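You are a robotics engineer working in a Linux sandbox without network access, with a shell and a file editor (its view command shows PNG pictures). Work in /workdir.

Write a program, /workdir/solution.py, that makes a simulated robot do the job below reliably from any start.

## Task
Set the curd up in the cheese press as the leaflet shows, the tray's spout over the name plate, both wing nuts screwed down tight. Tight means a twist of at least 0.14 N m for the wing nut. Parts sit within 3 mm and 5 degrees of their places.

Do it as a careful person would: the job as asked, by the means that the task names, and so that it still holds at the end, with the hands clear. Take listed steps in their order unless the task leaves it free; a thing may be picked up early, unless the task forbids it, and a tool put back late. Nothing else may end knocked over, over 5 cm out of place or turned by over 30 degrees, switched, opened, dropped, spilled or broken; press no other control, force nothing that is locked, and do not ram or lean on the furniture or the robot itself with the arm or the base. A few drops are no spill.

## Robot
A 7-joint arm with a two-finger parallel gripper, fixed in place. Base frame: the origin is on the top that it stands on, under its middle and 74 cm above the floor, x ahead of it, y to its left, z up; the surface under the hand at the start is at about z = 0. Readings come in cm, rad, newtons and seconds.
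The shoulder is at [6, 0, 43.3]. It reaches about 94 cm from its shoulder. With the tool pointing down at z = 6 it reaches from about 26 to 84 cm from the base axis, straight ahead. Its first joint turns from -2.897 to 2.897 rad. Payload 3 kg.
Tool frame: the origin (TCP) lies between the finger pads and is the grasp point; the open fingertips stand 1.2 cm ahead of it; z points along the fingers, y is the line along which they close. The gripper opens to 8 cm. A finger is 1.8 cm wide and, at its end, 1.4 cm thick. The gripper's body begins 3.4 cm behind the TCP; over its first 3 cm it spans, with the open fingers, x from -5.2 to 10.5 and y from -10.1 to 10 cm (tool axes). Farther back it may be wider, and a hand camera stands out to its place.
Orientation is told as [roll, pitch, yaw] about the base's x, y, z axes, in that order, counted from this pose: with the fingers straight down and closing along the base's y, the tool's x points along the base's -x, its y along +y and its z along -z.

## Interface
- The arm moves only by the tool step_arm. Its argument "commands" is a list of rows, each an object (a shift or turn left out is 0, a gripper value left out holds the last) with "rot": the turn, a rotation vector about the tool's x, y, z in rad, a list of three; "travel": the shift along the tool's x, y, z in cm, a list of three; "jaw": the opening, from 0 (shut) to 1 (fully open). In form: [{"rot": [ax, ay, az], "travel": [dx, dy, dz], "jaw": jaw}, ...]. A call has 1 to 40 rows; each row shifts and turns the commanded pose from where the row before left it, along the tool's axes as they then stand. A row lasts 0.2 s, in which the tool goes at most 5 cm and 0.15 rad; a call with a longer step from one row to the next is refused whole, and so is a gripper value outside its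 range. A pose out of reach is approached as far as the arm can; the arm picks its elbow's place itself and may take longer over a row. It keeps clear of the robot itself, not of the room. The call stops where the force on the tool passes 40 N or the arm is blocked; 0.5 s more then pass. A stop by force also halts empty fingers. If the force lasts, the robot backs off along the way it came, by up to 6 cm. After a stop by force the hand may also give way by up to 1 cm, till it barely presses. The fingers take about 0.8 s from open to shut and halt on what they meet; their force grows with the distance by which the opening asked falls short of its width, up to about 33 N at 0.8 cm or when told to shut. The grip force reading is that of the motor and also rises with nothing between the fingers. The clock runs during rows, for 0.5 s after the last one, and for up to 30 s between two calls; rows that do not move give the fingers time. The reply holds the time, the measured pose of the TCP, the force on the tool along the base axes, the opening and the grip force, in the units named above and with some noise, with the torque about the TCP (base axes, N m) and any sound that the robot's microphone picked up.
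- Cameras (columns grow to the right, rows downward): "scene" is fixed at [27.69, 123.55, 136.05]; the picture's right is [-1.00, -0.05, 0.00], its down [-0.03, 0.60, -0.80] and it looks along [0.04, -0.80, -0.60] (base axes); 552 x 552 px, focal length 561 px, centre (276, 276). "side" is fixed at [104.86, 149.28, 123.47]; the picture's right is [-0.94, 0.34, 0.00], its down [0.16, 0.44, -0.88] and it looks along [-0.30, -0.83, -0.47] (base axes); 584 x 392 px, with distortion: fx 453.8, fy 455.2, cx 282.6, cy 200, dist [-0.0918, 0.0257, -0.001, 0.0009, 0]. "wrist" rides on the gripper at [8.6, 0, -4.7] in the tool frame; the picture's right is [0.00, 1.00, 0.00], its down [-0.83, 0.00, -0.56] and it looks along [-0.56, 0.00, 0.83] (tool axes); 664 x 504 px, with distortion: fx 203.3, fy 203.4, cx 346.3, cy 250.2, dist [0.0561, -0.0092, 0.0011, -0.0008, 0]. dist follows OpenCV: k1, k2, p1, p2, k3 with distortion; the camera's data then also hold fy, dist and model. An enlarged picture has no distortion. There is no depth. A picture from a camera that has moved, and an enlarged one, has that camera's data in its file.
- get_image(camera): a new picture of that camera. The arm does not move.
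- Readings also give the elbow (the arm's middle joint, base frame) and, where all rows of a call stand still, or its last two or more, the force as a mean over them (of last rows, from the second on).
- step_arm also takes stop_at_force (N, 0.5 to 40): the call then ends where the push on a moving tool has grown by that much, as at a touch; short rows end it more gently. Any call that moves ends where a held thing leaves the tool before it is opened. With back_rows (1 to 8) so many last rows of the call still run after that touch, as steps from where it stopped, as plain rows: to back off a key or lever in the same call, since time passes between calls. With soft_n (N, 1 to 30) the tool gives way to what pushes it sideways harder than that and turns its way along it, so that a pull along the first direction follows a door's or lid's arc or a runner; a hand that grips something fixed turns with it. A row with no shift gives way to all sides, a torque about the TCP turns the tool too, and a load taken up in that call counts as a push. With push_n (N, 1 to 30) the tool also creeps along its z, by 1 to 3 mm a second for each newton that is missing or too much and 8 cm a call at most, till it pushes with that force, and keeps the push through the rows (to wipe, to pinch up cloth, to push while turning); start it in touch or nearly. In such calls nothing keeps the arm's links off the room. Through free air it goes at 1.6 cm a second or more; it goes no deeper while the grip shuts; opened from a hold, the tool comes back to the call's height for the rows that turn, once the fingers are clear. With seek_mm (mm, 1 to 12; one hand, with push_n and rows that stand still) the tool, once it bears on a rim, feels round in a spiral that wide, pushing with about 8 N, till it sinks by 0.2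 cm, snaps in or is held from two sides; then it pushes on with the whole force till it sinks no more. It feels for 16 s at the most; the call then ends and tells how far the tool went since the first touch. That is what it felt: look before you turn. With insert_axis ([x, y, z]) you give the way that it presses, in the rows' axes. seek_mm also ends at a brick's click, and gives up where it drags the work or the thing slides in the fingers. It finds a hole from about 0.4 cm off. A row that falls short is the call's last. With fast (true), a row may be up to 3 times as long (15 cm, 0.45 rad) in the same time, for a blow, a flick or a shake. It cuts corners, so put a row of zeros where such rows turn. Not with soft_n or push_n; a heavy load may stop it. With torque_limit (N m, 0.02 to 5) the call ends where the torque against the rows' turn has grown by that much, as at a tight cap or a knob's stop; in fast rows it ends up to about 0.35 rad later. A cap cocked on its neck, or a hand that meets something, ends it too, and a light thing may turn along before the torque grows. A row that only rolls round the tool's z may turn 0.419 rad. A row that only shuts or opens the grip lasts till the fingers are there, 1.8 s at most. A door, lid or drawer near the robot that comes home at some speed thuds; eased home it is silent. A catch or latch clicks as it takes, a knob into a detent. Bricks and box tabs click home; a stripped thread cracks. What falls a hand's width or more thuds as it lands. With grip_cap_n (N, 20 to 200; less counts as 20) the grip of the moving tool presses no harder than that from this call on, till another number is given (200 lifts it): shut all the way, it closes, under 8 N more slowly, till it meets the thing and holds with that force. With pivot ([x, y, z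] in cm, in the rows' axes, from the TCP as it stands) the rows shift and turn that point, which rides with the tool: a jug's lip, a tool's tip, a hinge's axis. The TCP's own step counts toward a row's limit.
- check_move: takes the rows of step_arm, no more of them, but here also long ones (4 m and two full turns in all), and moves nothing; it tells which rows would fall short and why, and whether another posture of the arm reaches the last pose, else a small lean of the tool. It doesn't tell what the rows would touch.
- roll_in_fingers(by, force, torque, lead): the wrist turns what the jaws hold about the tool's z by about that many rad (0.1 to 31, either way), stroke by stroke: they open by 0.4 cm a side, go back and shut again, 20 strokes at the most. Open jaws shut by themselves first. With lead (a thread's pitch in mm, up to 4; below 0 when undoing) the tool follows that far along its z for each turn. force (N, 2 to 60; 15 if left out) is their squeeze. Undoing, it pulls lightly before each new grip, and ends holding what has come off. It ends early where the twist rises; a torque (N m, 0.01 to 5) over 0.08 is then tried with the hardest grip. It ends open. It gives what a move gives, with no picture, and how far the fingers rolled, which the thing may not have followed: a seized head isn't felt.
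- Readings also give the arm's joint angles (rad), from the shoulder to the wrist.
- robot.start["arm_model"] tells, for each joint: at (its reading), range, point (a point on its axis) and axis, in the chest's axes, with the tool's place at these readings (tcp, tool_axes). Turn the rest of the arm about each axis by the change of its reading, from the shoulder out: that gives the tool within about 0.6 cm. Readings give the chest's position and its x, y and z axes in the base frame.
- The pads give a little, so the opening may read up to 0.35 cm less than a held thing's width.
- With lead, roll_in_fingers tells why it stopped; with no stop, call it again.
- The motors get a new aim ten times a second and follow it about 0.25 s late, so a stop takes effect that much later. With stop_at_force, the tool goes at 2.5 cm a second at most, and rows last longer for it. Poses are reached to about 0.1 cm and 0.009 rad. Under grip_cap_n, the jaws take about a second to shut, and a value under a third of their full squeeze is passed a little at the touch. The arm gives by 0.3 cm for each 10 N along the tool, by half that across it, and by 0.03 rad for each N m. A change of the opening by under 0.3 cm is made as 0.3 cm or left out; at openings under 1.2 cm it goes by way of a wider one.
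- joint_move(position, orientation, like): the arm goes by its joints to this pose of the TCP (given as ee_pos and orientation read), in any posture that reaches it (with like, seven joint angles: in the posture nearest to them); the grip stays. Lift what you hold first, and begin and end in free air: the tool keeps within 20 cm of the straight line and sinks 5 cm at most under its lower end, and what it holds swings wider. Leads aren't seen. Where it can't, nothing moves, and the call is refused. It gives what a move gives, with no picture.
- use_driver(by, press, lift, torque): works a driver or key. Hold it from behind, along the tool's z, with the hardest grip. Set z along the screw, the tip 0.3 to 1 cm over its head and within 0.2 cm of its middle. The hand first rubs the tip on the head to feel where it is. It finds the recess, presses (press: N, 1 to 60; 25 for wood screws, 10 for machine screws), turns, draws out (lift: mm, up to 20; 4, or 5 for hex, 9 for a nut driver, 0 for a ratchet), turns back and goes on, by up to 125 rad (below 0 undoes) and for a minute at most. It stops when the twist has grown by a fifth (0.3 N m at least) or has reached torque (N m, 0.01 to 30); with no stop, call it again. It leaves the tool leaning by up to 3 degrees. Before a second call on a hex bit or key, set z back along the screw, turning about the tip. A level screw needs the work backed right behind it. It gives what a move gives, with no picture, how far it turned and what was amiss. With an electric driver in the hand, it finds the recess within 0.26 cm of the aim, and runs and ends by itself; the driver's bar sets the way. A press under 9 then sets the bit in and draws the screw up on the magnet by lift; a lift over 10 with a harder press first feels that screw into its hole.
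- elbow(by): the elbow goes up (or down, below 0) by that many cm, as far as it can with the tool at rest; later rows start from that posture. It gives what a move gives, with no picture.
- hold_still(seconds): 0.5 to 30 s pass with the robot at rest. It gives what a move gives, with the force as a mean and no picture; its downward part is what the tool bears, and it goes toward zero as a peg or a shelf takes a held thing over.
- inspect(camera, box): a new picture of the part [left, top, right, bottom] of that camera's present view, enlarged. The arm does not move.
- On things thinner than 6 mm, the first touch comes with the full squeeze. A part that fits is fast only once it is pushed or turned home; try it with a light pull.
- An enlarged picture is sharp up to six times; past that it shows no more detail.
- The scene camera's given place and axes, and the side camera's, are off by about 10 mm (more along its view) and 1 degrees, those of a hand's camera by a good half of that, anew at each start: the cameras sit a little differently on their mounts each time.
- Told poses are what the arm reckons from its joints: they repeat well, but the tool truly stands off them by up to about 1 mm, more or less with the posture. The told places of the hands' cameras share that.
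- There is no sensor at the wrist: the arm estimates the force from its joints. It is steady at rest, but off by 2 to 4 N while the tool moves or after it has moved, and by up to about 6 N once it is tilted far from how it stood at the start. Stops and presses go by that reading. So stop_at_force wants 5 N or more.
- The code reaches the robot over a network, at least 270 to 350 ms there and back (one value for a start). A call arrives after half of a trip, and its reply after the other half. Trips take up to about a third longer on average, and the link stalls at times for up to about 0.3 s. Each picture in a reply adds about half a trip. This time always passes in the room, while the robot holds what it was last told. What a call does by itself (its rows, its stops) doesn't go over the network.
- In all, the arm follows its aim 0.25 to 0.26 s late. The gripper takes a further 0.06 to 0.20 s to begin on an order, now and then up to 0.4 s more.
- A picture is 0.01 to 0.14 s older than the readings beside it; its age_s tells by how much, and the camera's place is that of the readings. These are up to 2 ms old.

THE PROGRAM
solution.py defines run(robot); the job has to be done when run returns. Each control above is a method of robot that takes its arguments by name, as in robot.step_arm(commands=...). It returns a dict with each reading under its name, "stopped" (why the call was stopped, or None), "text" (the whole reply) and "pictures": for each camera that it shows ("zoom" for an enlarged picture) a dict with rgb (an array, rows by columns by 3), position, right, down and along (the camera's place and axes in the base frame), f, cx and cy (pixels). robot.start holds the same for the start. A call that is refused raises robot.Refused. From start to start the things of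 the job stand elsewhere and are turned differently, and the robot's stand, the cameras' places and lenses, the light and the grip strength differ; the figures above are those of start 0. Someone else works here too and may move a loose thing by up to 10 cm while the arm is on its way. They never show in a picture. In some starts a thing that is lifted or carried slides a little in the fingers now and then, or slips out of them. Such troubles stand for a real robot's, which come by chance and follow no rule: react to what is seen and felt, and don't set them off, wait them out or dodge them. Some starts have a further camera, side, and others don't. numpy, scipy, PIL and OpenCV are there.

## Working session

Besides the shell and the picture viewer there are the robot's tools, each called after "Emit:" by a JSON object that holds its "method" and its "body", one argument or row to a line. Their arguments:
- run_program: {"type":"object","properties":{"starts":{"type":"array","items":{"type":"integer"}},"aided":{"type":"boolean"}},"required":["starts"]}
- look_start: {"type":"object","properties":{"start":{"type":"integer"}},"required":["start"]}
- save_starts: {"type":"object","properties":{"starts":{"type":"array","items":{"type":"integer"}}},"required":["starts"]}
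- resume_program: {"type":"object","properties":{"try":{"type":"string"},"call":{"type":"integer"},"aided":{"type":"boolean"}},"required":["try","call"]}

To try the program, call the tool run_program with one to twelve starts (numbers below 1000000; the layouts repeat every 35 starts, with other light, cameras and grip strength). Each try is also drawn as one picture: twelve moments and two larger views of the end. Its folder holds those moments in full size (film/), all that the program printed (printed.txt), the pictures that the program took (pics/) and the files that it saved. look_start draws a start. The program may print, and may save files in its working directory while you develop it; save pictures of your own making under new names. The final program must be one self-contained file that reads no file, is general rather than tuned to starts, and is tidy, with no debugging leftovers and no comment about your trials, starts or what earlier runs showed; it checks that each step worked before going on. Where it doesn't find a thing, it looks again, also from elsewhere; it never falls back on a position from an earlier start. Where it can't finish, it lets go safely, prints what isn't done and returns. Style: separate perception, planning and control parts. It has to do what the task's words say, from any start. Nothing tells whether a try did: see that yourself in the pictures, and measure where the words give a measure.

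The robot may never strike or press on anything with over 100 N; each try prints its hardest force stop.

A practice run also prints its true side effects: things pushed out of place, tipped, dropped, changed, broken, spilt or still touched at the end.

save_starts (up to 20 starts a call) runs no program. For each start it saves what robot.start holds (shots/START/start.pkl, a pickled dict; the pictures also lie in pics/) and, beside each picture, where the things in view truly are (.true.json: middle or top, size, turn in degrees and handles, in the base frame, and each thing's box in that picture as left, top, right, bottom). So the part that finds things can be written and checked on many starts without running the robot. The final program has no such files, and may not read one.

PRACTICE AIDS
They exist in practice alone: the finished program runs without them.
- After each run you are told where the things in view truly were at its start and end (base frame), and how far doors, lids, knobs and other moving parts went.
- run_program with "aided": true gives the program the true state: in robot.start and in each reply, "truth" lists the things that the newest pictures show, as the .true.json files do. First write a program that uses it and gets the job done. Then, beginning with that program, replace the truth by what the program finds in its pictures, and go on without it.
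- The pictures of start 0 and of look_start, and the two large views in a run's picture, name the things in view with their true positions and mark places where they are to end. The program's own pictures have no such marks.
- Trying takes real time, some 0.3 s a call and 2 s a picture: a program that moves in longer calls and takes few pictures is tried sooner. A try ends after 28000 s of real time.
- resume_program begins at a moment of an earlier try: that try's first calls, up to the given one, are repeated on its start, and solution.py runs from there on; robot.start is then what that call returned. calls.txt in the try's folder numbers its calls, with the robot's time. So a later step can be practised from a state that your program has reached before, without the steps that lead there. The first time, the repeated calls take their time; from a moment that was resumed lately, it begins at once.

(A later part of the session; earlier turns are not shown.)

```bash
cd /workdir && cat src/f_plan.py
```

```text
# ======================================================================================
# Planning: where to look from, how to take a part and where to put it
# ======================================================================================

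HAND_POINTS = surface_points(hand_solids(), 1.1)
FINGER_POINTS = surface_points(finger_solids(0.0)[3:], 0.45)
LOWEST_FLIGHT, HIGHEST_FLIGHT = 6.0, 50.0
EASY = 6.0
STEEPEST = np.cos(66 * DEG)
STARTING_TURN = 112 * DEG


def finger_points(opening):
    right = FINGER_POINTS + Y * opening / 2
    return np.vstack([right, right * (1, -1, 1)])


def carried(poses, points):
    """The points, given in the tool's axes, at each of the tool's poses."""
    places, frames = np.array([p.p for p in poses]), np.array([p.R for p in poses])
    return points @ frames.transpose(0, 2, 1) + places[:, None]


def crowding(room):
    """The cost of having only so many cm of room."""
    return np.where(room > 0.1, 0.3 / np.clip(room, 0.1, 1.5) - 0.2, np.inf)


def alike(part):
    """Poses at which the part would look the same; round parts are taken by steps."""
    pose = part.pose
    if not part.kind.turns and abs(pose.axis[2]) < 0.9999:
        level = unit(np.cross(Z, pose.axis))
        pose = Pose(pose.p, np.array([np.cross(level, pose.axis), level, pose.axis]).T)
    ends = [pose] + [pose @ Pose(2 * part.shape.middle, turn(Y * np.pi))] * part.kind.reversible
    return [end @ Pose(R=R) for end in ends for R in yaws(part.kind.turns or 24)]


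def pinches(part):
    """Grips that suit a part just as it lies, for when none of its own can be had."""
    points = part.pose(surface_points(part.shape.solids, 0.07 * part.shape.reach)) - part.middle
    found = []
    for heading, tilt, roll in itertools.product(range(0, 360, 15), (-25, 0, 25, 45), (-15, 0, 15)):
        R = tool_axes(heading * DEG, tilt * DEG) @ turn(X * roll * DEG)
        local = points @ R
        for x, depth in itertools.product((-0.7, 0, 0.7), (0.4, 0.8, 1.2, 1.6)):
            q = local + (x, 0, depth)
            inset = np.minimum(0.85 - np.abs(q[:, 0]), np.minimum(q[:, 2] + 0.45, 1.15 - q[:, 2]))
            touched, firm = q[inset > 0], q[inset > 0.2]
            if len(firm) < 8:
                continue
            ends = [firm[s * firm[:, 1] > (s * firm[:, 1]).max() - 0.1].mean(0) for s in SIDES]
            width, skew = np.ptp(touched[:, 1]), angle(ends[1] - ends[0], Y)
            edgy = width - np.ptp(firm[:, 1])
            centre = (touched[:, 1].max() + touched[:, 1].min()) / 2
            passing = np.abs(q[np.abs(q[:, 0]) < 1.1, 1] - centre).max() - width / 2
            if 0.3 < width < 7.4 and skew < 0.4 and edgy < 0.3 and passing < 0.45:
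                tool = Pose(part.middle - R @ (x, -centre, depth), R)
                found.append(Grip(part.pose.inv() @ tool, width,
                                  3 * skew + 3 * edgy + abs(x) + depth, False))
    return found


def tip_grips(nut):
    """Level grips across the wing tips of a lying nut, which rests on its hub and one tip."""
    along, corners = unit(nut.pose.axis * (1, 1, 0)), nut.corners
    across = corners @ np.cross(Z, along)
    tips, found = corners[[across.argmin(), across.argmax()]], []
    for flip, tilt, gap in itertools.product((0, np.pi), range(-25, 66, 5), (0.09, 0.2)):
        R = tool_axes(np.arctan2(along[1], along[0]) + flip, tilt * DEG)
        level = corners[:, 2].min() + gap - (FINGER_POINTS @ R[2]).min()
        places = np.r_[tips.mean(0)[:2], level] + np.arange(-1, 1, 0.04)[:, None] * along
        x, _, z = np.abs((tips - places[:, None]) @ R - 0.36 * Z).T
        inset = np.minimum(np.minimum(0.89 - x, 0.83 - z), (1.48 - x - z) * 0.7).min(0)
        if inset.max() > 0.12:
            found.append(Grip(nut.pose.inv() @ Pose(places[inset.argmax()], R), np.ptp(across),
                              12 * max(0.0, 0.3 - inset.max()), False))
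    return found


def turned_about(place, pose, by):
    """The pose, turned about the upright line through a place."""
    return Pose(place, turn(Z * by)) @ pose.shifted(-place)


def seat_of(step, press):
    return press.pose @ Pose([step.side * POST_X, 0, step.kind.seat])


def sits_in_place(step, part, press):
    """Whether a part, as it was seen, sits on its seat.

    One that a post or a bore guides can be at the right height nowhere else, and it may rock
    there till the springs bear on it.
    """
    kind, seat = step.kind, seat_of(step, press)
    off, turned = part.pose.p - seat.p, heading(seat.R.T @ part.pose.R)
    low, high = (-1.0, 0.6) if kind is NUT_KIND else (-0.5, 0.5)
    aside, lean = {TRAY_KIND: (0.4, 3.5), CURD_KIND: (0.3, 4.5), MOULD_KIND: (0.4, 4.5),
                   FOLLOWER_KIND: (0.6, 4.5), BLOCK_KIND: (0.6, 6)}.get(kind, (0.7, 10))
    if kind in (TRAY_KIND, CROSSBAR_KIND) and np.cos(kind.turns * turned) < np.cos(
            kind.turns * 5 * DEG):
        return False
    return (np.linalg.norm(off[:2]) < aside and low < off[2] < high
            and angle(part.pose.axis, Z) < lean * DEG)


@dataclasses.dataclass
class Choice:
    """A pose for the tool with its cost, and the pose that the part then has."""
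    cost: float = np.inf
    tool: Pose = None
    part: Pose = None
    grip: Grip = None


@dataclasses.dataclass
class Transfer:
    """A way to take a part and put it down: on its seat, or on the board to be taken anew."""
    cost: float = np.inf
    pick: Choice = None
    put: Choice = None
    to_seat: bool = False

    def __bool__(self):
        return self.pick is not None


def cheapest(choices, further_cost, limit=np.inf):
    """The choice that costs least once further_cost is added, if any costs under limit."""
    choices, found = sorted(choices, key=lambda choice: choice.cost), Choice()
    for k in range(0, len(choices), 48):
        batch = [c for c in choices[k:k + 48] if c.cost < min(limit, found.cost - 0.15)]
        if not batch:
            break
        for choice, extra in zip(batch, further_cost([c.tool for c in batch])):
            if choice.cost + extra < min(limit, found.cost):
                found = dataclasses.replace(choice, cost=choice.cost + extra)
    return found


def summed(*costs):
    """A cost of poses that asks each later cost only for the poses still possible."""
    def total(poses):
        sums = np.zeros(len(poses))
        for cost in costs:
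            possible = np.flatnonzero(np.isfinite(sums))
            if len(possible):
                sums[possible] += cost([poses[i] for i in possible])
        return sums
    return total


class Planner:
    def __init__(self, kinematics, scene):
        self.kinematics, self.scene = kinematics, scene
        self.unreached = []

    def link_room(self, joints):
        """How far the forearm keeps from everything, for rows of joint angles."""
        scene, balls = self.scene, self.kinematics.link_balls(joints)
        tall = [body for body in [scene.press, *scene.leaflets, *scene.loose]
                if body.corners[:, 2].max() > 4]
        return np.min([balls[..., 2] - scene.ground.under(balls).clip(0, 5)]
                      + [body.distance(balls) for body in tall], axis=(0, 2)) - LINK_RADIUS

    def posture_cost(self, poses):
        joints, cost = self.kinematics.solve(poses)
        for other in self.unreached:
            apart = np.abs([p.twist_from(other) for p in poses]) / (2, 2, 2, 0.2, 0.2, 0.2)
            cost[apart.max(1) < 1] = np.inf
        return cost + crowding(0.5 * (self.link_room(joints) - 0.5))

    def way_out(self, tool):
        """Straight up within the fingers' plane; along the fingers where the stand overhangs."""
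        column = tool(finger_points(6.0))[:, None] + np.arange(0, 12, 3)[:, None] * Z
        if self.scene.stand.distance(column).min() < 0.7:
            return -tool.axis
        return unit(Z - tool.R[:, 1] * tool.R[2, 1])

    def hand_cost(self, bodies, held=()):
        """The cost of tool poses among some bodies, for fingers that close round what is held."""
        scene = self.scene
        for_fingers = scene.standing.with_bodies(bodies)
        for_hand = for_fingers.with_bodies([scene.stand, *held])

        def cost(opening, width):
            def fingers(poses):
                points = carried(poses, finger_points(opening))
                shut = for_fingers.gaps(carried(poses, finger_points(width)))[0]
                room = np.minimum(for_fingers.clearance(points), scene.stand.distance(points).min(1))
                return crowding(room * (shut > 0.03)) + in_cloth(points)

            def hand(poses):
                points = carried(poses, HAND_POINTS)
                room = for_hand.clearance(points)
                return np.where(room < 0.24, np.inf, crowding(room - 0.35).clip(0, 7)) + in_cloth(points)

            return summed(fingers, hand, self.posture_cost)

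        def in_cloth(points):
            return (scene.cloth.under(points) - points[..., 2]).max(1).clip(0) ** 2

        return cost

    def viewpoint(self, points, distance, now, slant=0.0, earlier=(), towards=None):
        """A tool pose from which the camera sees the points, slant away from straight down.

        Its line of sight differs from the earlier ones, and is near towards if that is given.
        """
        target, choices = points.mean(0), []
        azimuth = self.kinematics.azimuth(target)
        for yaw, tilt, aside in itertools.product(range(-90, 181, 30), (-15, 0, 12, 24), (8, 20, 32)):
            R = tool_axes(azimuth + yaw * DEG, tilt * DEG)
            sight = R @ turn(Y * -aside * DEG) @ Z
            cost = (4 * (angle(sight, -Z) - slant) ** 2
                    + sum(4 * max(0, 0.7 - angle(sight, other)) for other in earlier)
                    + (0 if towards is None else 6 * angle(sight, towards) ** 2)
                    + 0.12 * np.linalg.norm(rotvec(R @ now.R.T)))
            for scale in (1.0, 1.25, 1.6):
                place = target - scale * distance * sight - R @ CAMERA_IN_TOOL.p
                choices.append(Choice(cost + 1.5 * (scale - 1), Pose(place, R)))
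        relief = self.scene.everything()
        hand = np.vstack([HAND_POINTS[::2], finger_points(FULL_OPENING)[::2]])
        screens = [body for body in self.scene.screens + self.scene.loose
                   if np.linalg.norm(body.middle - target) > 2]

        def room(poses):
            return np.where(relief.headroom(carried(poses, hand)) > 2.5, 0, np.inf)

        def hidden(poses):
            eyes = np.repeat(carried(poses, CAMERA_IN_TOOL.p[None]), len(points), 1).reshape(-1, 3)
            covered = [body.hides(np.tile(points, (len(poses), 1)), eyes) for body in screens]
            return 4 * np.any(covered, axis=0).reshape(len(poses), -1).mean(1)

        return cheapest(choices, summed(room, hidden, self.posture_cost)).tool

    def column(self, pose, joints, heights, points):
        """Postures that lift the hand's points to some heights; not plumb where that is cramped."""
        scene, kinematics = self.scene, self.kinematics
        relief = scene.standing.with_bodies(scene.loose)

        def merit(aside):
            passed = carried(kinematics.lifted(pose, np.r_[1, 2:20:1.8], aside), points)
            return min(relief.clearance(passed).min(), scene.stand.distance(passed).min(),
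                       0.7) - 0.04 * np.linalg.norm(aside)

        aside = np.zeros(3)
        if merit(aside) < 0.5:
            aside = max([aside] + [far * R[0] for far in (1, 2, 4) for R in yaws(8)], key=merit)
        rises = np.maximum(heights - pose.p[2], 0)
        return kinematics.solve(kinematics.lifted(pose, rises, aside), joints)[0]

    def route(self, start, end, opening, held=None):
        """Postures by which the hand rises, crosses as low as it clears all, and sinks again.

        Each end of the way is given as (the tool's pose, the posture).
        """
        points = np.vstack([HAND_POINTS[::2], finger_points(opening)[::3]]
                           + ([held.pose(held.shape.skin)] if held else []))
        relief = self.scene.everything()

        def clear(*ends):
            postures = sweep(*ends)
            _, _, places, frames = self.kinematics.forward(postures)
            passed = (points @ frames.transpose(0, 2, 1) + places[:, None]).reshape(-1, 3)
            return (passed[:, 2].min() > LOWEST_FLIGHT and relief.headroom(passed) > 1.5
                    and self.link_room(postures).min() > 1.0)

        if clear(start[1], end[1]):
            return [end[1]]
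        lowest = min(start[0].p[2], end[0].p[2])
        heights = np.arange(lowest, max(lowest + 5, HIGHEST_FLIGHT), LEVEL)
        up, down = self.column(*start, heights, points), self.column(*end, heights, points)
        top = next((k for k in range(len(heights)) if clear(up[k], down[k])), len(heights) - 1)
        return [*thinned(up[:top + 1], clear), down[top], *thinned(down[top::-1], clear)]

    def insertion(self, step, grip, cost=None, limit=np.inf):
        """The best pose in which to let a part go over its seat."""
        kind, seat = step.kind, seat_of(step, self.scene.press)
        cost = cost or self.hand_cost(self.scene.loose)
        count = kind.turns if kind in (TRAY_KIND, CROSSBAR_KIND) else 24
        choices = [Choice(1.2 * drop, pose @ grip.tool, pose, grip)
                   for drop in {0, kind.drop / 2, kind.drop} for R in yaws(count)
                   for pose in [seat @ Pose(drop * Z, R)]]
        if not step.side:
            choices = [c for c in choices if c.tool(CAMERA_IN_TOOL.p)[2] > c.part.p[2] + 1]

        def from_over_posts(poses):
            return self.kinematics.solve([p.shifted(POST_TOP * Z) for p in poses])[1].clip(0, 3)

        def turning_on(poses):
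            spare = self.kinematics.high[6] - self.kinematics.solve(poses)[0][:, 6]
            return np.where(spare > STARTING_TURN + 0.45, 0, np.inf) + self.posture_cost(
                [turned_about(seat.p, pose, -STARTING_TURN) for pose in poses])

        further = {TRAY_KIND: [from_over_posts], NUT_KIND: [turning_on]}.get(kind, [])
        return cheapest(choices, summed(cost(grip.release, grip.width), *further), limit)

    def free_spots(self, part, relief):
        """Some places on the board with room for the part, the roomiest and handiest first."""
        spots = self.scene.board.pose(np.mgrid[-30:31:2.0, -16:13:2.0, BOARD_TOP:2].reshape(3, -1).T)
        radii = np.arange(0.0, 13, 0.75)
        rise = relief.under(spots[:, None, None] + radii[:, None, None] * yaws(32)[:, 0]) - BOARD_TOP
        flat, free = (np.where(blocked.any(2), radii[:, None].T, 13).min(1)
                      for blocked in (np.abs(rise) > 0.2, rise > 0.2))
        radius = np.linalg.norm(spots[:, :2] - self.kinematics.shoulder[:2], axis=1)
        merit = (free + np.minimum(flat, 5) - 0.25 * np.abs(radius - 47)
                 - 0.04 * np.linalg.norm(spots - part.middle, axis=1))
        long = part.kind is CROSSBAR_KIND
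        chosen = []
        for k in np.argsort(-merit):
            if (flat[k] > (2 if long else min(part.shape.reach, 6) + 0.7)
                    and all(np.linalg.norm(spots[k] - other) > 5 for other in chosen)):
                chosen.append(spots[k])
        return chosen[:12 if long else 4]

    def putting_aside(self, part, bodies):
        """A planner of where to let a part go on the board: upright, or in some attitude."""
        relief = self.scene.standing.with_bodies([self.scene.stand, *bodies])
        spots, cost = self.free_spots(part, relief), self.hand_cost(bodies)
        outline = part.shape.skin[::3] * 1.05

        def attitudes_for(grip):
            closing, most = grip.tool.R[:, 1], part.kind.settles * DEG
            for base in (np.eye(3), swing(closing, unit(closing * (1, 1, 0)))):
                for lean in np.unique(np.linspace(-most, most, 9)):
                    R = turn(base @ closing * lean) @ base
                    if angle(R[:, 2], Z) <= most + 0.01:
                        yield 1.5 * (angle(R[:, 2], Z) / max(most, 0.1)) ** 2, R

        def plan(grip, attitude=None, limit=np.inf, turns=yaws(12)):
            choices = []
            for price, R in attitudes_for(grip) if attitude is None else [(0.0, attitude)]:
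                if (R @ grip.tool.R)[2, 2] > -STEEPEST or price > limit:
                    continue
                height = 0.06 - (part.shape.corners @ R[2]).min()
                poses = [Pose(spot + height * Z, yaw) @ Pose(R=R) for spot in spots
                         for yaw in self.scene.board.pose.R @ turns]
                levels = relief.under(carried(poses, outline)) if poses else []
                choices += [Choice(price + 0.1 * (k // 12), pose @ grip.tool, pose, grip)
                            for k, (pose, level) in enumerate(zip(poses, levels))
                            if level.max() < BOARD_TOP + 0.2 and level.mean() > 0.9 * BOARD_TOP]
            return cheapest(choices, cost(grip.release, grip.width), limit)

        return plan

    def best_transfer(self, part, grips, poses, putting, limit=np.inf):
        """The transfer with the grip that serves both taking and putting best."""
        options = []
        for grip in grips:
            frames = [(pose, pose.R @ grip.tool.R) for pose in poses]
            choices = [Choice(grip.cost + 0.6 * (1 + R[2, 2]) + 5 * R[2, 1] ** 2,
                              pose @ grip.tool, pose, grip)
                       for pose, R in frames if R[2, 2] < -STEEPEST and abs(R[2, 1]) < 0.45]
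            options += [choices] * bool(choices)
        cost, found = self.hand_cost(self.scene.others(part), [part]), Transfer()
        for choices in sorted(options, key=lambda choices: min(c.cost for c in choices)):
            grip, room = choices[0].grip, min(limit, found.cost - 0.2)
            pick = cheapest(choices, cost(grip.opening, grip.width), room)
            put = putting(pick, room - pick.cost) if pick.tool else Choice()
            if put.tool:
                found = Transfer(pick.cost + put.cost, pick, put)
        return found

    def direct(self, part, step):
        cost = self.hand_cost(self.scene.others(part))
        found = self.best_transfer(part, [g for g in part.kind.grips if g.final], alike(part),
                                   lambda pick, limit: self.insertion(step, pick.grip, cost, limit))
        return dataclasses.replace(found, to_seat=True)

    def standing_up(self, part, limit=np.inf):
        """The transfer that stands a part upright on a free spot."""
        plan = self.putting_aside(part, self.scene.others(part))

        def upright(pick, most):
            return plan(pick.grip, None, most)

        found = self.best_transfer(part, part.kind.grips, alike(part), upright, limit)
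        if part.kind is NUT_KIND and abs(part.pose.axis[2]) < 0.6:
            found = self.best_transfer(part, tip_grips(part), [part.pose], upright,
                                       min(limit, found.cost)) or found
        return found

    def relocation(self, part, easy, limit=np.inf):
        """The transfer that brings a part to a free spot: upright if it can, else as it lies."""
        plan, found = self.putting_aside(part, self.scene.others(part)), self.standing_up(part, limit)

        def as_it_lies(pick, most):
            return plan(pick.grip, pick.part.R, most)

        if found.cost > easy:
            found = self.best_transfer(part, part.kind.grips, alike(part), as_it_lies,
                                       min(limit, found.cost) - 3.5) or found
        if not found and limit == np.inf:
            found = self.best_transfer(part, pinches(part), [part.pose], as_it_lies)
        return found

    def laying_down(self, part, grip, upright, avoided=()):
        """Where to let a held part go: upright, or else so that it is easily stood up later."""
        plan = self.putting_aside(part, [*self.scene.loose, *avoided])
        found = plan(grip) if upright else Choice()
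        if found.tool:
            return found
        attitude = part.pose.R
        if part.kind is NUT_KIND and part.pose.axis[2] < -0.9:
            attitude = turn(attitude[:, 0] * 30 * DEG) @ attitude
        for put in sorted((plan(grip, attitude, turns=R[None]) for R in yaws(12)),
                          key=lambda put: put.cost):
            if put.cost < found.cost > 0.8 * EASY:
                later = self.standing_up(Part(part.kind, put.part), min(found.cost, 2 * EASY)).cost
                if put.cost + min(later, 2 * EASY) < found.cost:
                    found = dataclasses.replace(put, cost=put.cost + min(later, 2 * EASY))
        return found if found.tool else plan(grip, FINGERS_DOWN @ grip.tool.R.T)

    def transfer(self, part, step, moves=0):
        """How to take a part: straight to its seat, or first to a spot where it lies better.

        The more moves it has had already, the more awkward a grip may be.
        """
        easy, direct = EASY * (1 + moves), self.direct(part, step)
        if direct.cost < easy:
            return direct
        return self.relocation(part, easy, direct.cost - 3) or direct

    def among(self, loose):
        """A planner for the same scene with only these parts lying about."""
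        scene = copy.copy(self.scene)
        scene.loose = loose
        return Planner(self.kinematics, scene)

    def in_the_way(self, part, step):
        """The neighbours that bar the way in which a part could otherwise be taken."""
        pick = self.among([part]).transfer(part, step).pick

        def bars(other):
            cost = self.among([other]).hand_cost([other], [part])
            return np.isinf(cost(pick.grip.opening, pick.grip.width)([pick.tool])[0])

        return [other for other in self.scene.others(part) if pick and bars(other)]
```

```bash
cd /workdir && cat src/b_z_kinds.py devhooks.py lg.sh
```

```text
def attitudes(*sets):
    """Rotations from sets of (headings, over how many degrees, tilt about x)."""
    return np.vstack([yaws(count, whole * DEG) @ turn(X * tilt * DEG)
                      for count, whole, tilt in sets])


@dataclasses.dataclass(eq=False)
class Grip:
    """A way to hold a part: the tool's pose on it, the width held and a cost to rank it by.

    A final grip will do for setting the part into the press; others only for laying it anew.
    The fingers come to the part wider open than it is by a margin.
    """
    tool: Pose
    width: float
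    cost: float
    final: bool
    margin: float = 1.3

    @property
    def opening(self):
        return min(self.width + self.margin, FULL_OPENING)

    @property
    def release(self):
        return min(self.width + 1.0, FULL_OPENING)


def grips(point, heading, width, tilts, depths, cost=0.0, final=True, roll=0, margin=1.3):
    """Grips that have a point of the part between the pads, depths ahead of the TCP."""
    return [Grip(Pose(np.array(point) - depth * R[:, 2], R), width,
                 cost + 0.5 * (tilt * DEG) ** 2 + 1.2 * (depth - 0.3) ** 2, final, margin)
            for tilt in tilts for depth in depths
            for R in [tool_axes(heading * DEG, tilt * DEG) @ turn(X * roll * DEG)]]


@dataclasses.dataclass(eq=False)
class Kind:
    """What is known of a sort of part.

    colours: (mean, spread) of log red over green, log blue over green and log brightness,
        all against the grey board.
    attitudes: how it may lie.
    seat: the height of its underside in the finished press.
    entry: the height at which its guide begins.
    proud: how far over its seat a touch may stop it, once it is in its guide.
    seeks_below: up to how far over its seat it may be pressed to feel for the way in.
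    circles: radii by which it shows where its colour does not.
    turns: how many times a turn about its axis gives the same shape; 0 if it is round.
    reversible: its two ends are alike.
    usual_lean: how far (degrees) from upright it is likely to be found.
    settles: the lean (degrees) at which it may be let go on the board.
    drop: how far over its seat it may be let go.
    soft: it takes no hard grip.
    """
    name: str
    shape: Shape
    colours: list
    attitudes: np.ndarray
    grips: list
    seat: float
    entry: float
    proud: float = 0.6
    seeks_below: float = np.inf
    circles: tuple = ()
    turns: int = 0
    reversible: bool = True
    usual_lean: float = 135.0
    settles: float = 0.0
    drop: float = 0.0
    soft: bool = False


class Part(Body):
    def __init__(self, kind, pose):
        super().__init__(kind.shape, pose)
        self.kind = kind


UPRIGHT, LYING = (1, 360, 0), (16, 180, 90)
LEANING = (UPRIGHT, (8, 360, 11), (12, 360, 22))
ALL_TILTS = range(-90, 91, 15)
STEEL = ((0.03, 0.03, 0.1), (0.09, 0.09, 0.7))
YELLOW = [((0.2, -0.8, 0.1), (0.13, 0.3, 0.7))]
GREEN = [((-0.27, -0.14, 0.0), (0.11, 0.12, 0.6))]
PAPER = [((0.05, -0.03, 0.65), (0.06, 0.07, 0.35))]


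def tray_grips():
    wall = 4.86
    places = [(x, wall, 0) for x in (0, -2.4, 2.4)] + [(x, -wall, 0) for x in (-2.6, 2.6)]
    places += [(s * wall, y, 90) for s in SIDES for y in (0, -3.2, 3.2)]
    return [grip for x, y, heading in places for flip in (0, 180)
            for grip in grips((x, y, 1.5), heading + flip, 0.27, (-20, -10, 0, 10, 20),
                              (0.55, 0.75), 0.1 * min(abs(x), abs(y)))]


def crossbar_grips():
    found = []
    for x, margin in itertools.product((0, 1.5, 3, -1.5, -3), (1.3, 0.7)):
        found += grips((x, 0, 0.8), 0, 2.4, (-10, 0, 10, 20), (0.4, 0.65, 0.9),
                       0.1 * x ** 2 + 1.3 - margin, margin=margin)
    for x, side, margin in itertools.product((2, 4, 6, POST_X), SIDES, (1.3, 0.7)):
        found += grips((side * x, 0, 0.8), 0, 2.8 if x == POST_X else 2.4, (-45, -25, 0, 30, 45),
                       (0.45, 0.7, 0.9), 0.07 * x ** 2 + 1.3 - margin, False, margin=margin)
    for x, roll in itertools.product((0, 2, -2), (-24, -12, 12, 24)):
        found += grips((x, 0, 0.7), 0, 2.65, (0,), (0.5, 0.7, 0.9), abs(roll) / 30, False, roll)
    # Beside the board's edge, one fingertip stays over the board and one goes down to the table.
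    for x, side, roll in itertools.product((0, 3, -3, 5.5, -5.5), SIDES, (11.5, 13)):
        found += grips((x, 0, 0.09 + 3.0 * np.sin(roll * DEG)), 0, 2.45, (0,), (FINGERTIP_Z,),
                       0.07 * x ** 2 + roll / 6, False, side * roll, 0.7)
    return found


def washer_grips():
    """From above; where that is cramped, slanted or with a corner of each fingertip."""
    found = grips((0, 0, 0.25), 0, 2.4, (-10, 0, 10), (0.45, 0.65, 0.85, 1.05))
    for side, tilt, aside in itertools.product(SIDES, (5, 10, 14, 17, 20, 25, 30, 45), (-0.6, 0, 0.6)):
        R = tool_axes(0, side * tilt * DEG)
        level = 0.08 + (0.65 + aside) * np.sin(tilt * DEG)
        if level < 0.3:
            tool = Pose(level * Z - R @ (side * aside, 0, FINGERTIP_Z), R)
            found += [Grip(tool, 2.4, 2.3 - margin + abs(aside) + tilt / 30 + 4 * level, False, margin)
                      for margin in (1.3, 0.7)]
    return found


def wing_nut_grips():
    by_wings = [grip for skew in (0, -7, 7)
                for grip in grips((0, 0, 1.55), 90 + skew, 4.2, range(-165, 166, 5),
                                  (0.25, 0.45, 0.65), abs(skew) / 30, final=False)]
    end_to_end = [grip for spin in range(-30, 31, 10) for side in SIDES
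                  for grip in grips((0, 0, 0.8), spin, 1.6, (0,), (0.52, 0.65, 0.8),
                                    (spin / 30) ** 2, False, side * 90, 1.7)]
    return grips((0, 0, 0.7), 0, 1.65, (-10, 0, 10), (0.7, 0.85)) + by_wings + end_to_end


TRAY_KIND = Kind(
    "tray", TRAY, [STEEL], attitudes((72, 360, 0)), tray_grips(),
    seat=3.7, entry=4.11, proud=0.35, circles=(3.8, 4.2), turns=1, reversible=False)
CURD_KIND = Kind(
    "curd", CURD, [((0.06, -0.12, 0.7), (0.05, 0.06, 0.3))], attitudes(*LEANING, LYING),
    grips((0, 0, 3.0), 0, 5.8, ALL_TILTS, (0.3,))
    + grips((0, 0, 3.6), 0, 5.8, ALL_TILTS, (0.3,), 0.8),
    seat=4.1, entry=4.4, proud=0.7, seeks_below=0.0, usual_lean=40, settles=15, soft=True)
MOULD_KIND = Kind(
    "mould", MOULD, [((0.05, -0.01, 0.5), (0.07, 0.06, 0.35))], attitudes(*LEANING, LYING),
    grips((0, 0, 5.0), 0, 7.39, ALL_TILTS, (0.3,))
    + grips((0, 0, 5.7), 0, 7.39, ALL_TILTS, (0.3,), 0.2),
    seat=4.1, entry=8.9, proud=0.25, seeks_below=1.0, usual_lean=40, settles=15)
FOLLOWER_KIND = Kind(
    "follower", FOLLOWER, [((0.27, -0.31, 0.12), (0.07, 0.08, 0.3))],
    attitudes(*LEANING, (16, 360, 137)),
    grips((0, 0, 2.1), 0, 1.6, range(-30, 31, 10), (0.4, 0.6, 0.8))
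    + grips((0, 0, 0.55), 0, 6.16, range(-180, 180, 15), (0.0, 0.6), 0.5, final=False),
    seat=8.9, entry=10.7, reversible=False, usual_lean=40, settles=60, drop=0.5)
BLOCK_KIND = Kind(
    "block", BLOCK, [((0.27, -0.14, -0.5), (0.07, 0.08, 0.3))], attitudes(*LEANING, LYING),
    grips((0, 0, 1.9), 0, 3.79, ALL_TILTS, (0.3, 0.6))
    + grips((0, 0, 1.4), 0, 3.79, ALL_TILTS, (0.3,), 0.1),
    seat=9.9, entry=12.1, settles=20, drop=1.0)
CROSSBAR_KIND = Kind(
    "crossbar", CROSSBAR,
    [((-0.27, -0.12, -0.1), (0.1, 0.08, 0.4)), ((-0.06, -0.02, 0.55), (0.05, 0.06, 0.25))],
    attitudes((60, 180, 0), (120, 360, 28)), crossbar_grips(),
    seat=12.7, entry=POST_TOP, seeks_below=4.0, turns=2, settles=20)
SPRING_KIND = Kind(
    "spring", SPRING, [((0.95, -0.17, -0.6), (0.3, 0.15, 0.6))], attitudes(UPRIGHT, LYING),
    grips((0, 0, 1.9), 0, 1.6, ALL_TILTS, (0.3, 0.55, 0.75))
    + grips((0, 0, 1.4), 0, 1.6, ALL_TILTS, (0.3, 0.55, 0.75), 0.1),
    seat=14.1, entry=POST_TOP, settles=12, drop=1.0)
WASHER_KIND = Kind(
    "washer", WASHER, [STEEL], attitudes(UPRIGHT), washer_grips(),
    seat=16.9, entry=POST_TOP, circles=(0.5, 1.2), drop=0.5)
NUT_KIND = Kind(
    "wing nut", WING_NUT, [((0.28, -0.85, -0.35), (0.1, 0.22, 0.6))],
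    attitudes((12, 180, 0), (12, 180, 180), (24, 360, 90), (24, 360, 65), (24, 360, 115)),
    wing_nut_grips(),
    seat=POST_TOP - 0.2, entry=POST_TOP, proud=0.45, turns=2, reversible=False, settles=24)

Step = collections.namedtuple("Step", "kind side")
LEAFLET_STEPS = (
    [Step(kind, 0) for kind in (TRAY_KIND, CURD_KIND, MOULD_KIND, FOLLOWER_KIND, BLOCK_KIND,
                                CROSSBAR_KIND)]
    + [Step(kind, side) for kind in (SPRING_KIND, WASHER_KIND, NUT_KIND) for side in SIDES])
NUT_STEPS = LEAFLET_STEPS[-2:]


# ---- development hooks (not in the final build)
import pickle as _pk, time as _tm, os as _os, traceback as _tb
from PIL import Image as _Im, ImageDraw as _Dr
cv2.setNumThreads(1)
np.set_printoptions(precision=2, suppress=True, linewidth=200)
_D = dict(n=0, calls=0, t=0.0, k=0)
_print = print
def print(*a):
    with open('log.txt', 'a') as f: _print(f"[{_D['calls']}|{_D['t']:.0f}]", *a, file=f)
class _Spy:
    def __init__(s, r): s.r = r; s.start = r.start; s.Refused = r.Refused
    def __getattr__(s, n):
        f = getattr(s.r, n)
        def g(**k):
            _D['calls'] += 1
            try: r = f(**k)
            except s.Refused as e: print('     REFUSED', n, str(e)[:160], np.round(k.get('position', 0), 1), _D.get('q'), np.array(k.get('like', 0))); raise
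            if n == 'joint_move' and np.abs(np.array(r['joint angles']) - k['like']).max() > .35: print('     UNLIKE', np.array(k['like']), np.array(r['joint angles']), r['ee_pos'])
            _D['t'] = r.get('time', _D['t'])
            if r.get('stopped'): print('     STOP', r['stopped'].split(';')[0].replace('stopped in ', '').replace('the force on the tool changed by as much as was asked', 'F')[:90], r.get('ee_pos'), r.get('contact_force'))
            if 'joint angles' in r: _D['q'] = np.array(r['joint angles'])
            _D['text'] = r.get('text', '')
            if 'gripper_force' in r: _D['gf'] = r['gripper_force']
            if r.get('sound') or r.get('sounds') or 'heard' in r.get('text', ''): print('     SOUND', [l for l in r['text'].split('\n') if 'sound' in l or 'heard' in l])
            if n == 'check_move' and 'short' in r['text']: print('     check', r['text'][:200])
            return r
        return g
def _ov(view, bodies, label, screens=()):
    im = np.ascontiguousarray((255 * np.clip(view.rgb / 255., 0, 1) ** .75).astype(np.uint8))
    for b, c in zip(bodies, [(255, 0, 255), (0, 255, 255)] * 9):
        (P,), T, (vis,) = b.shape.edges(b.pose.local([view.eye.p])); W = b.pose(P[vis])
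        for u in view.project(W[view.shows(W, screens)]): cv2.circle(im, (int(u[0] * 16), int(u[1] * 16)), 18, c, -1, cv2.LINE_AA, 4)
    cv2.putText(im, f"{_D['calls']} {label}", (5, 28), 0, .9, (255, 255, 0), 2); _D['k'] += 1
    _Im.fromarray(im).save(f"ov_{_D['calls']:04d}_{_D['k'] % 10}_{label.split()[0]}.jpg", quality=85)
def _dump(name, **k):
    def enc(v):
        if isinstance(v, View): return ('View', {a: enc(b) for a, b in v.__dict__.items() if a not in ('screens', 'rgb')}, cv2.imencode('.png', v.rgb)[1], v.opening)
        if isinstance(v, Part): return ('Part', v.kind.name, v.pose.p, v.pose.R)
        if isinstance(v, Body): return ('Body', [n for n, s in globals().items() if s is v.shape][0], v.pose.p, v.pose.R)
        if isinstance(v, Pose): return ('Pose', v.p, v.R)
        if isinstance(v, list): return [enc(x) for x in v]
        return v
    _pk.dump({a: enc(b) for a, b in k.items()}, open(name, 'wb'))
def _dec(v):
    if isinstance(v, list): return [_dec(x) for x in v]
    if isinstance(v, tuple) and v and isinstance(v[0], str):
        if v[0] == 'Pose': return Pose(*v[1:])
        if v[0] == 'Part': return Part([s.kind for s in LEAFLET_STEPS if s.kind.name == v[1]][0], Pose(*v[2:]))
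        if v[0] == 'Body': return Body(globals()[v[1]], Pose(*v[2:]))
        if v[0] == 'View':
            w = View.__new__(View); w.__dict__.update({a: _dec(b) for a, b in v[1].items()}); w.rgb = cv2.imdecode(v[2], 1)
            w.screens = [Body(hand_shape(round(v[3], 1)), w.tool)]; return w
    return v
def _state(job):
    S = job.scene
    return dict(press=S.press, board=S.board, leaflets=S.leaflets, cloth=cv2.imencode('.png', np.uint8(S.cloth.heights * 20))[1], centre=S.cloth.centre, loose=S.loose,
                seated=[[LEAFLET_STEPS.index(s), p] for s, p in S.seated.items()], mount=job.arm.mount, grey=job.grey)
def _scene(d):
    S = Scene(d['press']); S.board, S.leaflets, S.loose = d['board'], d['leaflets'], d['loose']; S.cloth = Relief(d['centre']); S.cloth.heights[:] = cv2.imdecode(d['cloth'], 0) / 20
    S.seated = {LEAFLET_STEPS[i]: p for i, p in d['seated']}; S.update(); return S
def _load(f): return {a: _dec(b) for a, b in _pk.load(open(f, 'rb')).items()}
def _desc(job, p):
    B = job.scene.press.pose; return f"{p.kind.name} at {B.local(p.middle)} axis {B.R.T @ p.pose.axis}"
def _wrap(owner, name):
    def deco(f):
        old = owner[name] if isinstance(owner, dict) else getattr(owner, name)
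        new = lambda *a, **k: f(old, *a, **k)
        owner.__setitem__(name, new) if isinstance(owner, dict) else setattr(owner, name, new)
    return deco
@_wrap(View, '__init__')
def _(old, s, pic, tcp, opening, *a): s.opening = opening; old(s, pic, tcp, opening, *a)
@_wrap(Rover, 'look')
def _(old, s, *a, **k): v = old(s, *a, **k); _D['views'] = _D.get('views', [])[-5:] + [v]; return v
@_wrap(Rover, 'survey')
def _(old, s, *a, **k):
    old(s, *a, **k); print('SURVEY', [f"{p.kind.name[:3]}{s.scene.press.pose.local(p.middle)[:2].round()}" for p in s.scene.loose])
    _dump(f"survey_{_D['calls']}.pkl", views=_D['views'], **_state(s))
@_wrap(Rover, 'measure_press')
def _(old, s):
    old(s); P = s.scene.press; print('press', P.pose.p, round(rotvec(P.pose.R)[2] / DEG, 2), round(support(P, _D['views'][-2:], s.scene.stack, .4), 2))
@_wrap(Rover, 'examine')
def _(old, s, rough):
    try: p, views = old(s, rough)
    except Setback:
        _dump(f"exam_{_D['calls']}.pkl", views=_D['views'][-3:], part=rough, **_state(s)); _ov(_D['views'][-1], [rough], 'notfound'); raise
    _dump(f"exam_{_D['calls']}.pkl", views=views, part=p, **_state(s))
    print(' exam', _desc(s, p), [round(float(likeness(p, [v], s.scene.screens)), 2) for v in views]); _ov(views[-1], [p], 'exam'); return p, views
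@_wrap(Planner, 'transfer')
def _(old, s, part, step, *a):
    t = _tm.process_time(); r = old(s, part, step, *a)
    if r.pick: print(f"  plan seat={r.to_seat} {r.pick.cost:.1f}+{r.put.cost:.1f} tilt {angle(r.pick.tool.axis, -Z) / DEG:.0f}>{angle(r.put.tool.axis, -Z) / DEG:.0f} lean {angle(r.put.part.axis, Z) / DEG:.0f} grip {r.pick.grip.tool.p} w {r.pick.grip.width:.1f} cpu {_tm.process_time() - t:.0f}")
    return r
@_wrap(globals(), 'in_hand')
def _(old, e, view):
    sc, p = old(e, view); d = p.pose.twist_from(e.pose); T = view.tool.R.T
    print(f"  hand {sc:.2f} d {T @ (p.middle - e.middle)} rot {(T @ d[3:] / DEG).round(1)} w {view.opening}"); _ov(view, [p], 'hand')
    _dump(f"hand_{_D['calls']}.pkl", view=view, expected=e, part=p); return sc, p
@_wrap(Handler, 'sight_seat')
def _(old, s, step):
    a = seat_of(step, s.scene.press); g = s.guide_for(step)[0]; r = old(s, step); print('  seat shift', r.p - a.p)
    _dump(f"seat_{_D['calls']}.pkl", view=_D['views'][-1], guide=g, held=s.held, **_state(s))
    if g.shape is not PRESS: _ov(_D['views'][-1], [g.placed(Pose(np.r_[r.p[:2], g.pose.p[2]], g.pose.R))], 'guide')
    return r
@_wrap(Handler, 'lower')
def _(old, s, tool, entry, drop):
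    r = old(s, tool, entry, drop); print('  lower', r, s.arm.tool.p - tool.p, 'drop', round(drop, 2), 'F', s.arm.force); return r
@_wrap(Handler, 'look_at_seat')
def _(old, s, step, R):
    sc, p, views = old(s, step, R); _ov(views[-1], [p], 'seated', s.scene.screens); _dump(f"check_{_D['calls']}.pkl", views=views, part=p, **_state(s))
    print(f"  seat check {step.kind.name}: {sc:.2f} off {p.pose.p - seat_of(step, s.scene.press).p} tilt {angle(p.pose.axis, Z) / DEG:.1f}", 'ok' if sits_in_place(step, p, s.scene.press) else 'BAD'); return sc, p, views
@_wrap(Handler, 'close_on')
def _(old, s, kind, w):
    r = old(s, kind, w)
    if kind.soft or not r: print('  close', r, w, s.arm.width, s.arm.grip_force)
    return r
@_wrap(Arm, 'seek_down')
def _(old, s):
    a = s.tool.p; old(s); print('  SEEK', s.tool.p - a, _D['text'].split('\n')[0][:200])
@_wrap(Screwer, 'start_thread')
def _(old, s):
    z = s.arm.tool.p[2]; r = old(s); print('  thread', r, round(s.arm.tool.p[2] - z, 2), s.arm.force, s.arm.torque); return r
@_wrap(Screwer, 'measure_nut')
def _(old, s, step):
    a = s.nut_on(step)
    try: old(s, step)
    finally: _dump(f"nut_{_D['calls']}.pkl", views=_D['views'][-2:], part=a, **_state(s))
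    b = s.nut_on(step); print(f"  nut {step.side} z {b.pose.p[2]:.2f} d {b.pose.p - a.pose.p} dyaw {((heading(b.pose.R) - heading(a.pose.R)) / DEG + 90) % 180 - 90:.0f} sup {support(b, _D['views'][-2:], (), .4):.2f} q {s.arm.joints}"); _ov(_D['views'][-1], [b], 'nut')
@_wrap(Screwer, 'stroke')
def _(old, s, step, pace):
    _D['loaded'] = []; r = old(s, step, pace)
    if r or len(_D['loaded']) > 2: print(f"   stroke {step.side} z {s.nut_on(step).pose.p[2]:.2f} {r} left {s.stroke_left(s.nut_on(step)) / DEG:.0f} T/w/gf {' '.join(_D['loaded'])}")
    return r
@_wrap(Arm, 'roll')
def _(old, s, *a, **k):
    r = old(s, *a, **k); _D.setdefault('loaded', []).append(f"{s.torque[2]}/{s.width}/{_D['gf']}"); return r
@_wrap(Arm, 'follow')
def _(old, s, poses, *a, **k):
    q = s.joints; r = old(s, poses, *a, **k)
    if not r and len(poses) > 1 and not k and s.miss(poses[-1]) > 0.5:
        i = int(np.argmin([s.miss(p) for p in poses])); print(f'   SHORT {i}/{len(poses)} at', s.tool.p, 'miss', round(s.miss(poses[i]), 1), 'q', q, '>', s.joints, 'goal', poses[-1].p, [l for l in _D['text'].split('\n') if 'short' in l][:1])
    return r
@_wrap(Planner, 'route')
def _(old, s, a, b, *k):
    if _D.get('goal') is b: print('   REROUTE at', a[0].p, a[1], 'to', b[0].p, b[1], 'miss', round(a[0].apart_from(b[0]), 1))
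    _D['goal'] = b; return old(s, a, b, *k)
@_wrap(Handler, 'pick_up')
def _(old, s, kind, pick, views):
    try: return old(s, kind, pick, views)
    except Setback:
        _dump(f"pick_{_D['calls']}.pkl", view=_D['views'][-1], views=list(views), part=Part(kind, pick.part), **_state(s)); raise
@_wrap(Job, 'carry_out')
def _(old, s, step, tight=False):
    if step not in s.scene.seated or tight: _dump(f"state_{_D['calls']}.pkl", **_state(s)); print('STEP', step.kind.name, step.side, 'tight' * tight, f'cpu {_tm.process_time():.0f}')
    old(s, step, tight)
@_wrap(Job, 'prepare')
def _(old, s):
    if not RESUME: return old(s)
    d = _load(RESUME); s.scene = _scene(d); s.planner = Planner(s.kinematics, s.scene); s.arm.mount, s.grey = d['mount'], d['grey']
@_wrap(globals(), 'run')
def _(old, robot):
    r = _Spy(robot)
    if RESUME:
        _D['calls'] = int(RESUME.split('_')[-1][:-4]); f = _os.path.dirname(RESUME) + '/start.pkl'
        st = _pk.load(open(f if _os.path.exists(f) else '/workdir/shots/%d/start.pkl' % (int(RESUME.split('start')[1].split('/')[0]) % 35), 'rb'))
        r.start = {**st, **robot.start, 'pictures': st['pictures'], 'chest position': st['chest position'], 'chest axes': st['chest axes']}
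    _pk.dump({**r.start, 'pictures': {'wrist': r.start['pictures']['wrist']}}, open('start.pkl', 'wb'))
    try: old(r)
    except Exception as e: print(_tb.format_exc()[-1200:]); _print(repr(e))
    print('END cpu', round(_tm.process_time()))
#!/bin/bash
# lg.sh run [from] [to] : compact log
awk -v a=${2:-0} -v b=${3:-99999} '{split($1,x,/[\[|]/); if (x[2]>=a && x[2]<=b) print}' runs/$1/log.txt | sed 's/  */ /g; s/\[ /[/g; s/|[0-9]*\]/]/' | cut -c1-${W:-150}
```

```bash
cd /workdir && ls runs | tail -30 | tr '\n' ' '; for r in runs/038_start*; do echo == $r; awk '/STEP curd/,/STEP mould/' $r/log.txt | grep -E "close|hand|Setback|seat check|plan|lower" | sed 's/  */ /g; s/\[ /[/g' | cut -c1-130; done
```

```text
029_start55 030_start87 031_start61 031_start62 031_start63 031_start64 031_start65 031_start66 031_start67 031_start68 031_start69 031_start89 032_start68 033_start68 034_start68 035_start68 036_start0 037_start63 038_start100 038_start101 038_start102 038_start103 038_start104 038_start70 038_start96 038_start97 038_start98 038_start99 039_start99 040_start99 == runs/038_start100
[61|116] plan seat=True 0.1+0.4 tilt 0>0 lean 0 grip [0. 0. 3.3] w 5.8 cpu 0
[69|132] close True 5.8 5.33 2.8
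[74|138] hand 0.75 d [-0.03 0.01 1.38] rot [-0. 0.1 0.2] w 5.26
[80|148] hand 0.79 d [0.02 0.02 -0.02] rot [-0.1 -0.2 -0. ] w 5.26
[86|156] lower True [0.02 0.01 -0.07] drop 0.0 F [1. 0.8 -1.4]
[92|165] seat check curd: 0.85 off [-0.01 0.02 -0.01] tilt 0.2 ok
== runs/038_start101
[64|122] plan seat=True 0.5+0.3 tilt 0>0 lean 0 grip [0. 0. 3.3] w 5.8 cpu 0
[72|138] close True 5.8 5.3 2.1
[75|141] hand 0.87 d [-0.06 0.01 0.43] rot [-0. 0.4 -0. ] w 5.3
[81|153] hand 0.80 d [0.06 0. 0.16] rot [0.1 0.3 -0. ] w 5.3
[87|162] lower True [0.02 -0. -0.01] drop 0.0 F [-0.2 1.3 -1.3]
[93|170] seat check curd: 0.84 off [0.06 0.01 -0.07] tilt 0.2 ok
== runs/038_start102
[66|120] plan seat=True 1.3+0.4 tilt 23>45 lean 0 grip [-0.21 0. 3.81] w 5.8 cpu 1
[74|135] close True 5.8 5.25 3.0
[77|138] hand 0.87 d [-0.14 0. 0.1 ] rot [0.3 -1. -0.2] w 5.25
[83|148] hand 0.80 d [0.03 -0. 0.01] rot [0. 0.4 -0. ] w 5.25
[89|157] lower True [-0.02 -0.04 -0.04] drop 0.0 F [-1.2 1.1 0.7]
[97|169] seat check curd: 0.83 off [0.11 -0.01 -0.02] tilt 0.1 ok
== runs/038_start103
[91|176] plan seat=True 0.4+1.0 tilt 15>15 lean 0 grip [-0.08 0. 3.29] w 5.8 cpu 1
[98|193] close True 5.8 5.12 3.5
[101|196] hand 0.85 d [0.01 0.01 0. ] rot [0.1 -0.8 0.1] w 5.12
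[107|208] hand 0.71 d [0.04 -0. 0.1 ] rot [0.1 1. -0. ] w 5.12
[112|216] lower True [0.1 0. -0.04] drop 0.0 F [-3.6 -2. 3.7]
[118|224] seat check curd: 0.84 off [0.12 0.02 -0.03] tilt 0.1 ok
== runs/038_start104
[113|222] plan seat=True 0.1+1.0 tilt 15>15 lean 0 grip [-0.08 0. 3.29] w 5.8 cpu 1
[120|237] close True 5.8 5.28 2.4
[123|240] hand 0.87 d [0.01 -0. 0.08] rot [-0. 0.3 0. ] w 5.28
[128|252] Setback with the curd: the part has slipped from the fingers
[150|295] plan seat=False 2.1+0.4 tilt 30>56 lean 4 grip [0.26 0. 3.75] w 5.8 cpu 2
[158|313] close True 5.8 5.28 2.0
[161|317] hand 0.52 d [0.98 0.02 0.97] rot [-0.1 31.2 0.3] w 5.3
[166|325] hand 0.83 d [-0.18 -0.02 0.36] rot [-0. 9.5 -0.4] w 5.28
[174|339] plan seat=True 0.1+0.3 tilt 0>0 lean 0 grip [0. 0. 3.3] w 5.8 cpu 0
[183|355] close True 5.8 5.28 1.5
[186|358] hand 0.83 d [0.11 -0. 0.91] rot [-0.1 0.2 0. ] w 5.3
[191|367] hand 0.75 d [-0. 0.01 0.49] rot [-0.1 0.1 -0.1] w 5.28
[194|370] hand 0.78 d [-0.04 -0.01 0.36] rot [0.2 -0.1 -0.1] w 5.26
[196|375] lower True [0.05 -0. -0. ] drop 0.0 F [-0.7 0.6 -0.4]
[202|384] seat check curd: 0.78 off [0.05 -0.02 0.06] tilt 0.3 ok
== runs/038_start70
[63|121] plan seat=True 0.1+0.3 tilt 0>0 lean 0 grip [0. 0. 3.3] w 5.8 cpu 0
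[71|137] close True 5.8 5.35 2.3
[74|140] hand 0.82 d [-0.05 0.01 0.47] rot [-0. 0.1 -0.1] w 5.35
[80|151] hand 0.81 d [0.07 -0. 0.07] rot [-0.1 0.4 -0. ] w 5.35
[84|158] lower True [-0.03 0.03 -0.08] drop 0.0 F [0.3 -0.2 -1.1]
[90|167] seat check curd: 0.84 off [0.01 0.05 -0.03] tilt 0.2 ok
== runs/038_start96
[62|118] plan seat=True 0.1+0.3 tilt 0>0 lean 0 grip [0. 0. 3.3] w 5.8 cpu 0
[69|132] close True 5.8 5.01 3.2
[72|135] hand 0.55 d [0.06 0.01 0.33] rot [-0.1 -0.2 0. ] w 5.28
[77|146] hand 0.50 d [0.1 0.01 0.99] rot [-0. -0.1 -0.1] w 5.25
[79|148] hand 0.51 d [-0.04 -0.02 0.34] rot [0.5 0.2 -0. ] w 5.25
[81|153] lower True [0.09 0.02 -0.02] drop 0.0 F [-0.1 -1.1 1.3]
[87|162] seat check curd: 0.81 off [0.16 -0.02 -0.06] tilt 0.2 ok
== runs/038_start97
[63|118] plan seat=True 0.3+1.0 tilt 15>15 lean 0 grip [-0.08 0. 3.29] w 5.8 cpu 1
[71|134] close True 5.8 5.28 2.8
[74|137] hand 0.81 d [0.02 0. 0.31] rot [-0. 0.4 0. ] w 5.28
[80|149] hand 0.70 d [0.3 -0.01 1.03] rot [0.1 0.2 -0. ] w 5.28
[84|153] hand 0.68 d [0.03 0. 0.02] rot [0. 0.1 0.1] w 5.28
[88|160] lower True [0.05 0.03 -0.03] drop 0.0 F [0.4 0.6 0.4]
[94|168] seat check curd: 0.80 off [-0.02 -0. -0.01] tilt 0.2 ok
== runs/038_start98
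[62|113] plan seat=True 0.5+0.3 tilt 0>0 lean 0 grip [0. 0. 3.3] w 5.8 cpu 0
[70|129] close True 5.8 5.32 3.0
[73|132] hand 0.60 d [-0.03 -0. 0.2 ] rot [-0.1 2.2 0. ] w 5.32
[79|144] hand 0.81 d [-0.03 0.01 0.21] rot [0.1 -1.9 -0. ] w 5.32
[81|150] lower True [-0.03 -0. -0.03] drop 0.0 F [1. -2.1 0.5]
[87|158] seat check curd: 0.83 off [-0.03 0.03 -0.05] tilt 0.2 ok
== runs/038_start99
[65|120] plan seat=True 0.1+1.0 tilt 15>15 lean 0 grip [-0.08 0. 3.29] w 5.8 cpu 0
[74|137] close True 5.8 4.74 2.8
[77|140] hand 0.45 d [0.18 -0.01 0.05] rot [-0.2 1.7 -0.1] w 5.27
[83|152] hand 0.55 d [0.06 -0.02 0.47] rot [0.4 -2. -0.2] w 5.27
[85|154] hand 0.56 d [-0.01 -0.01 0.01] rot [-0. -0. 0.] w 5.26
[90|162] lower True [-0. 0.01 -0.03] drop 0.0 F [1.5 -1.5 -0.1]
[96|171] seat check curd: 0.80 off [-0.04 -0.09 0. ] tilt 0.2 ok
```

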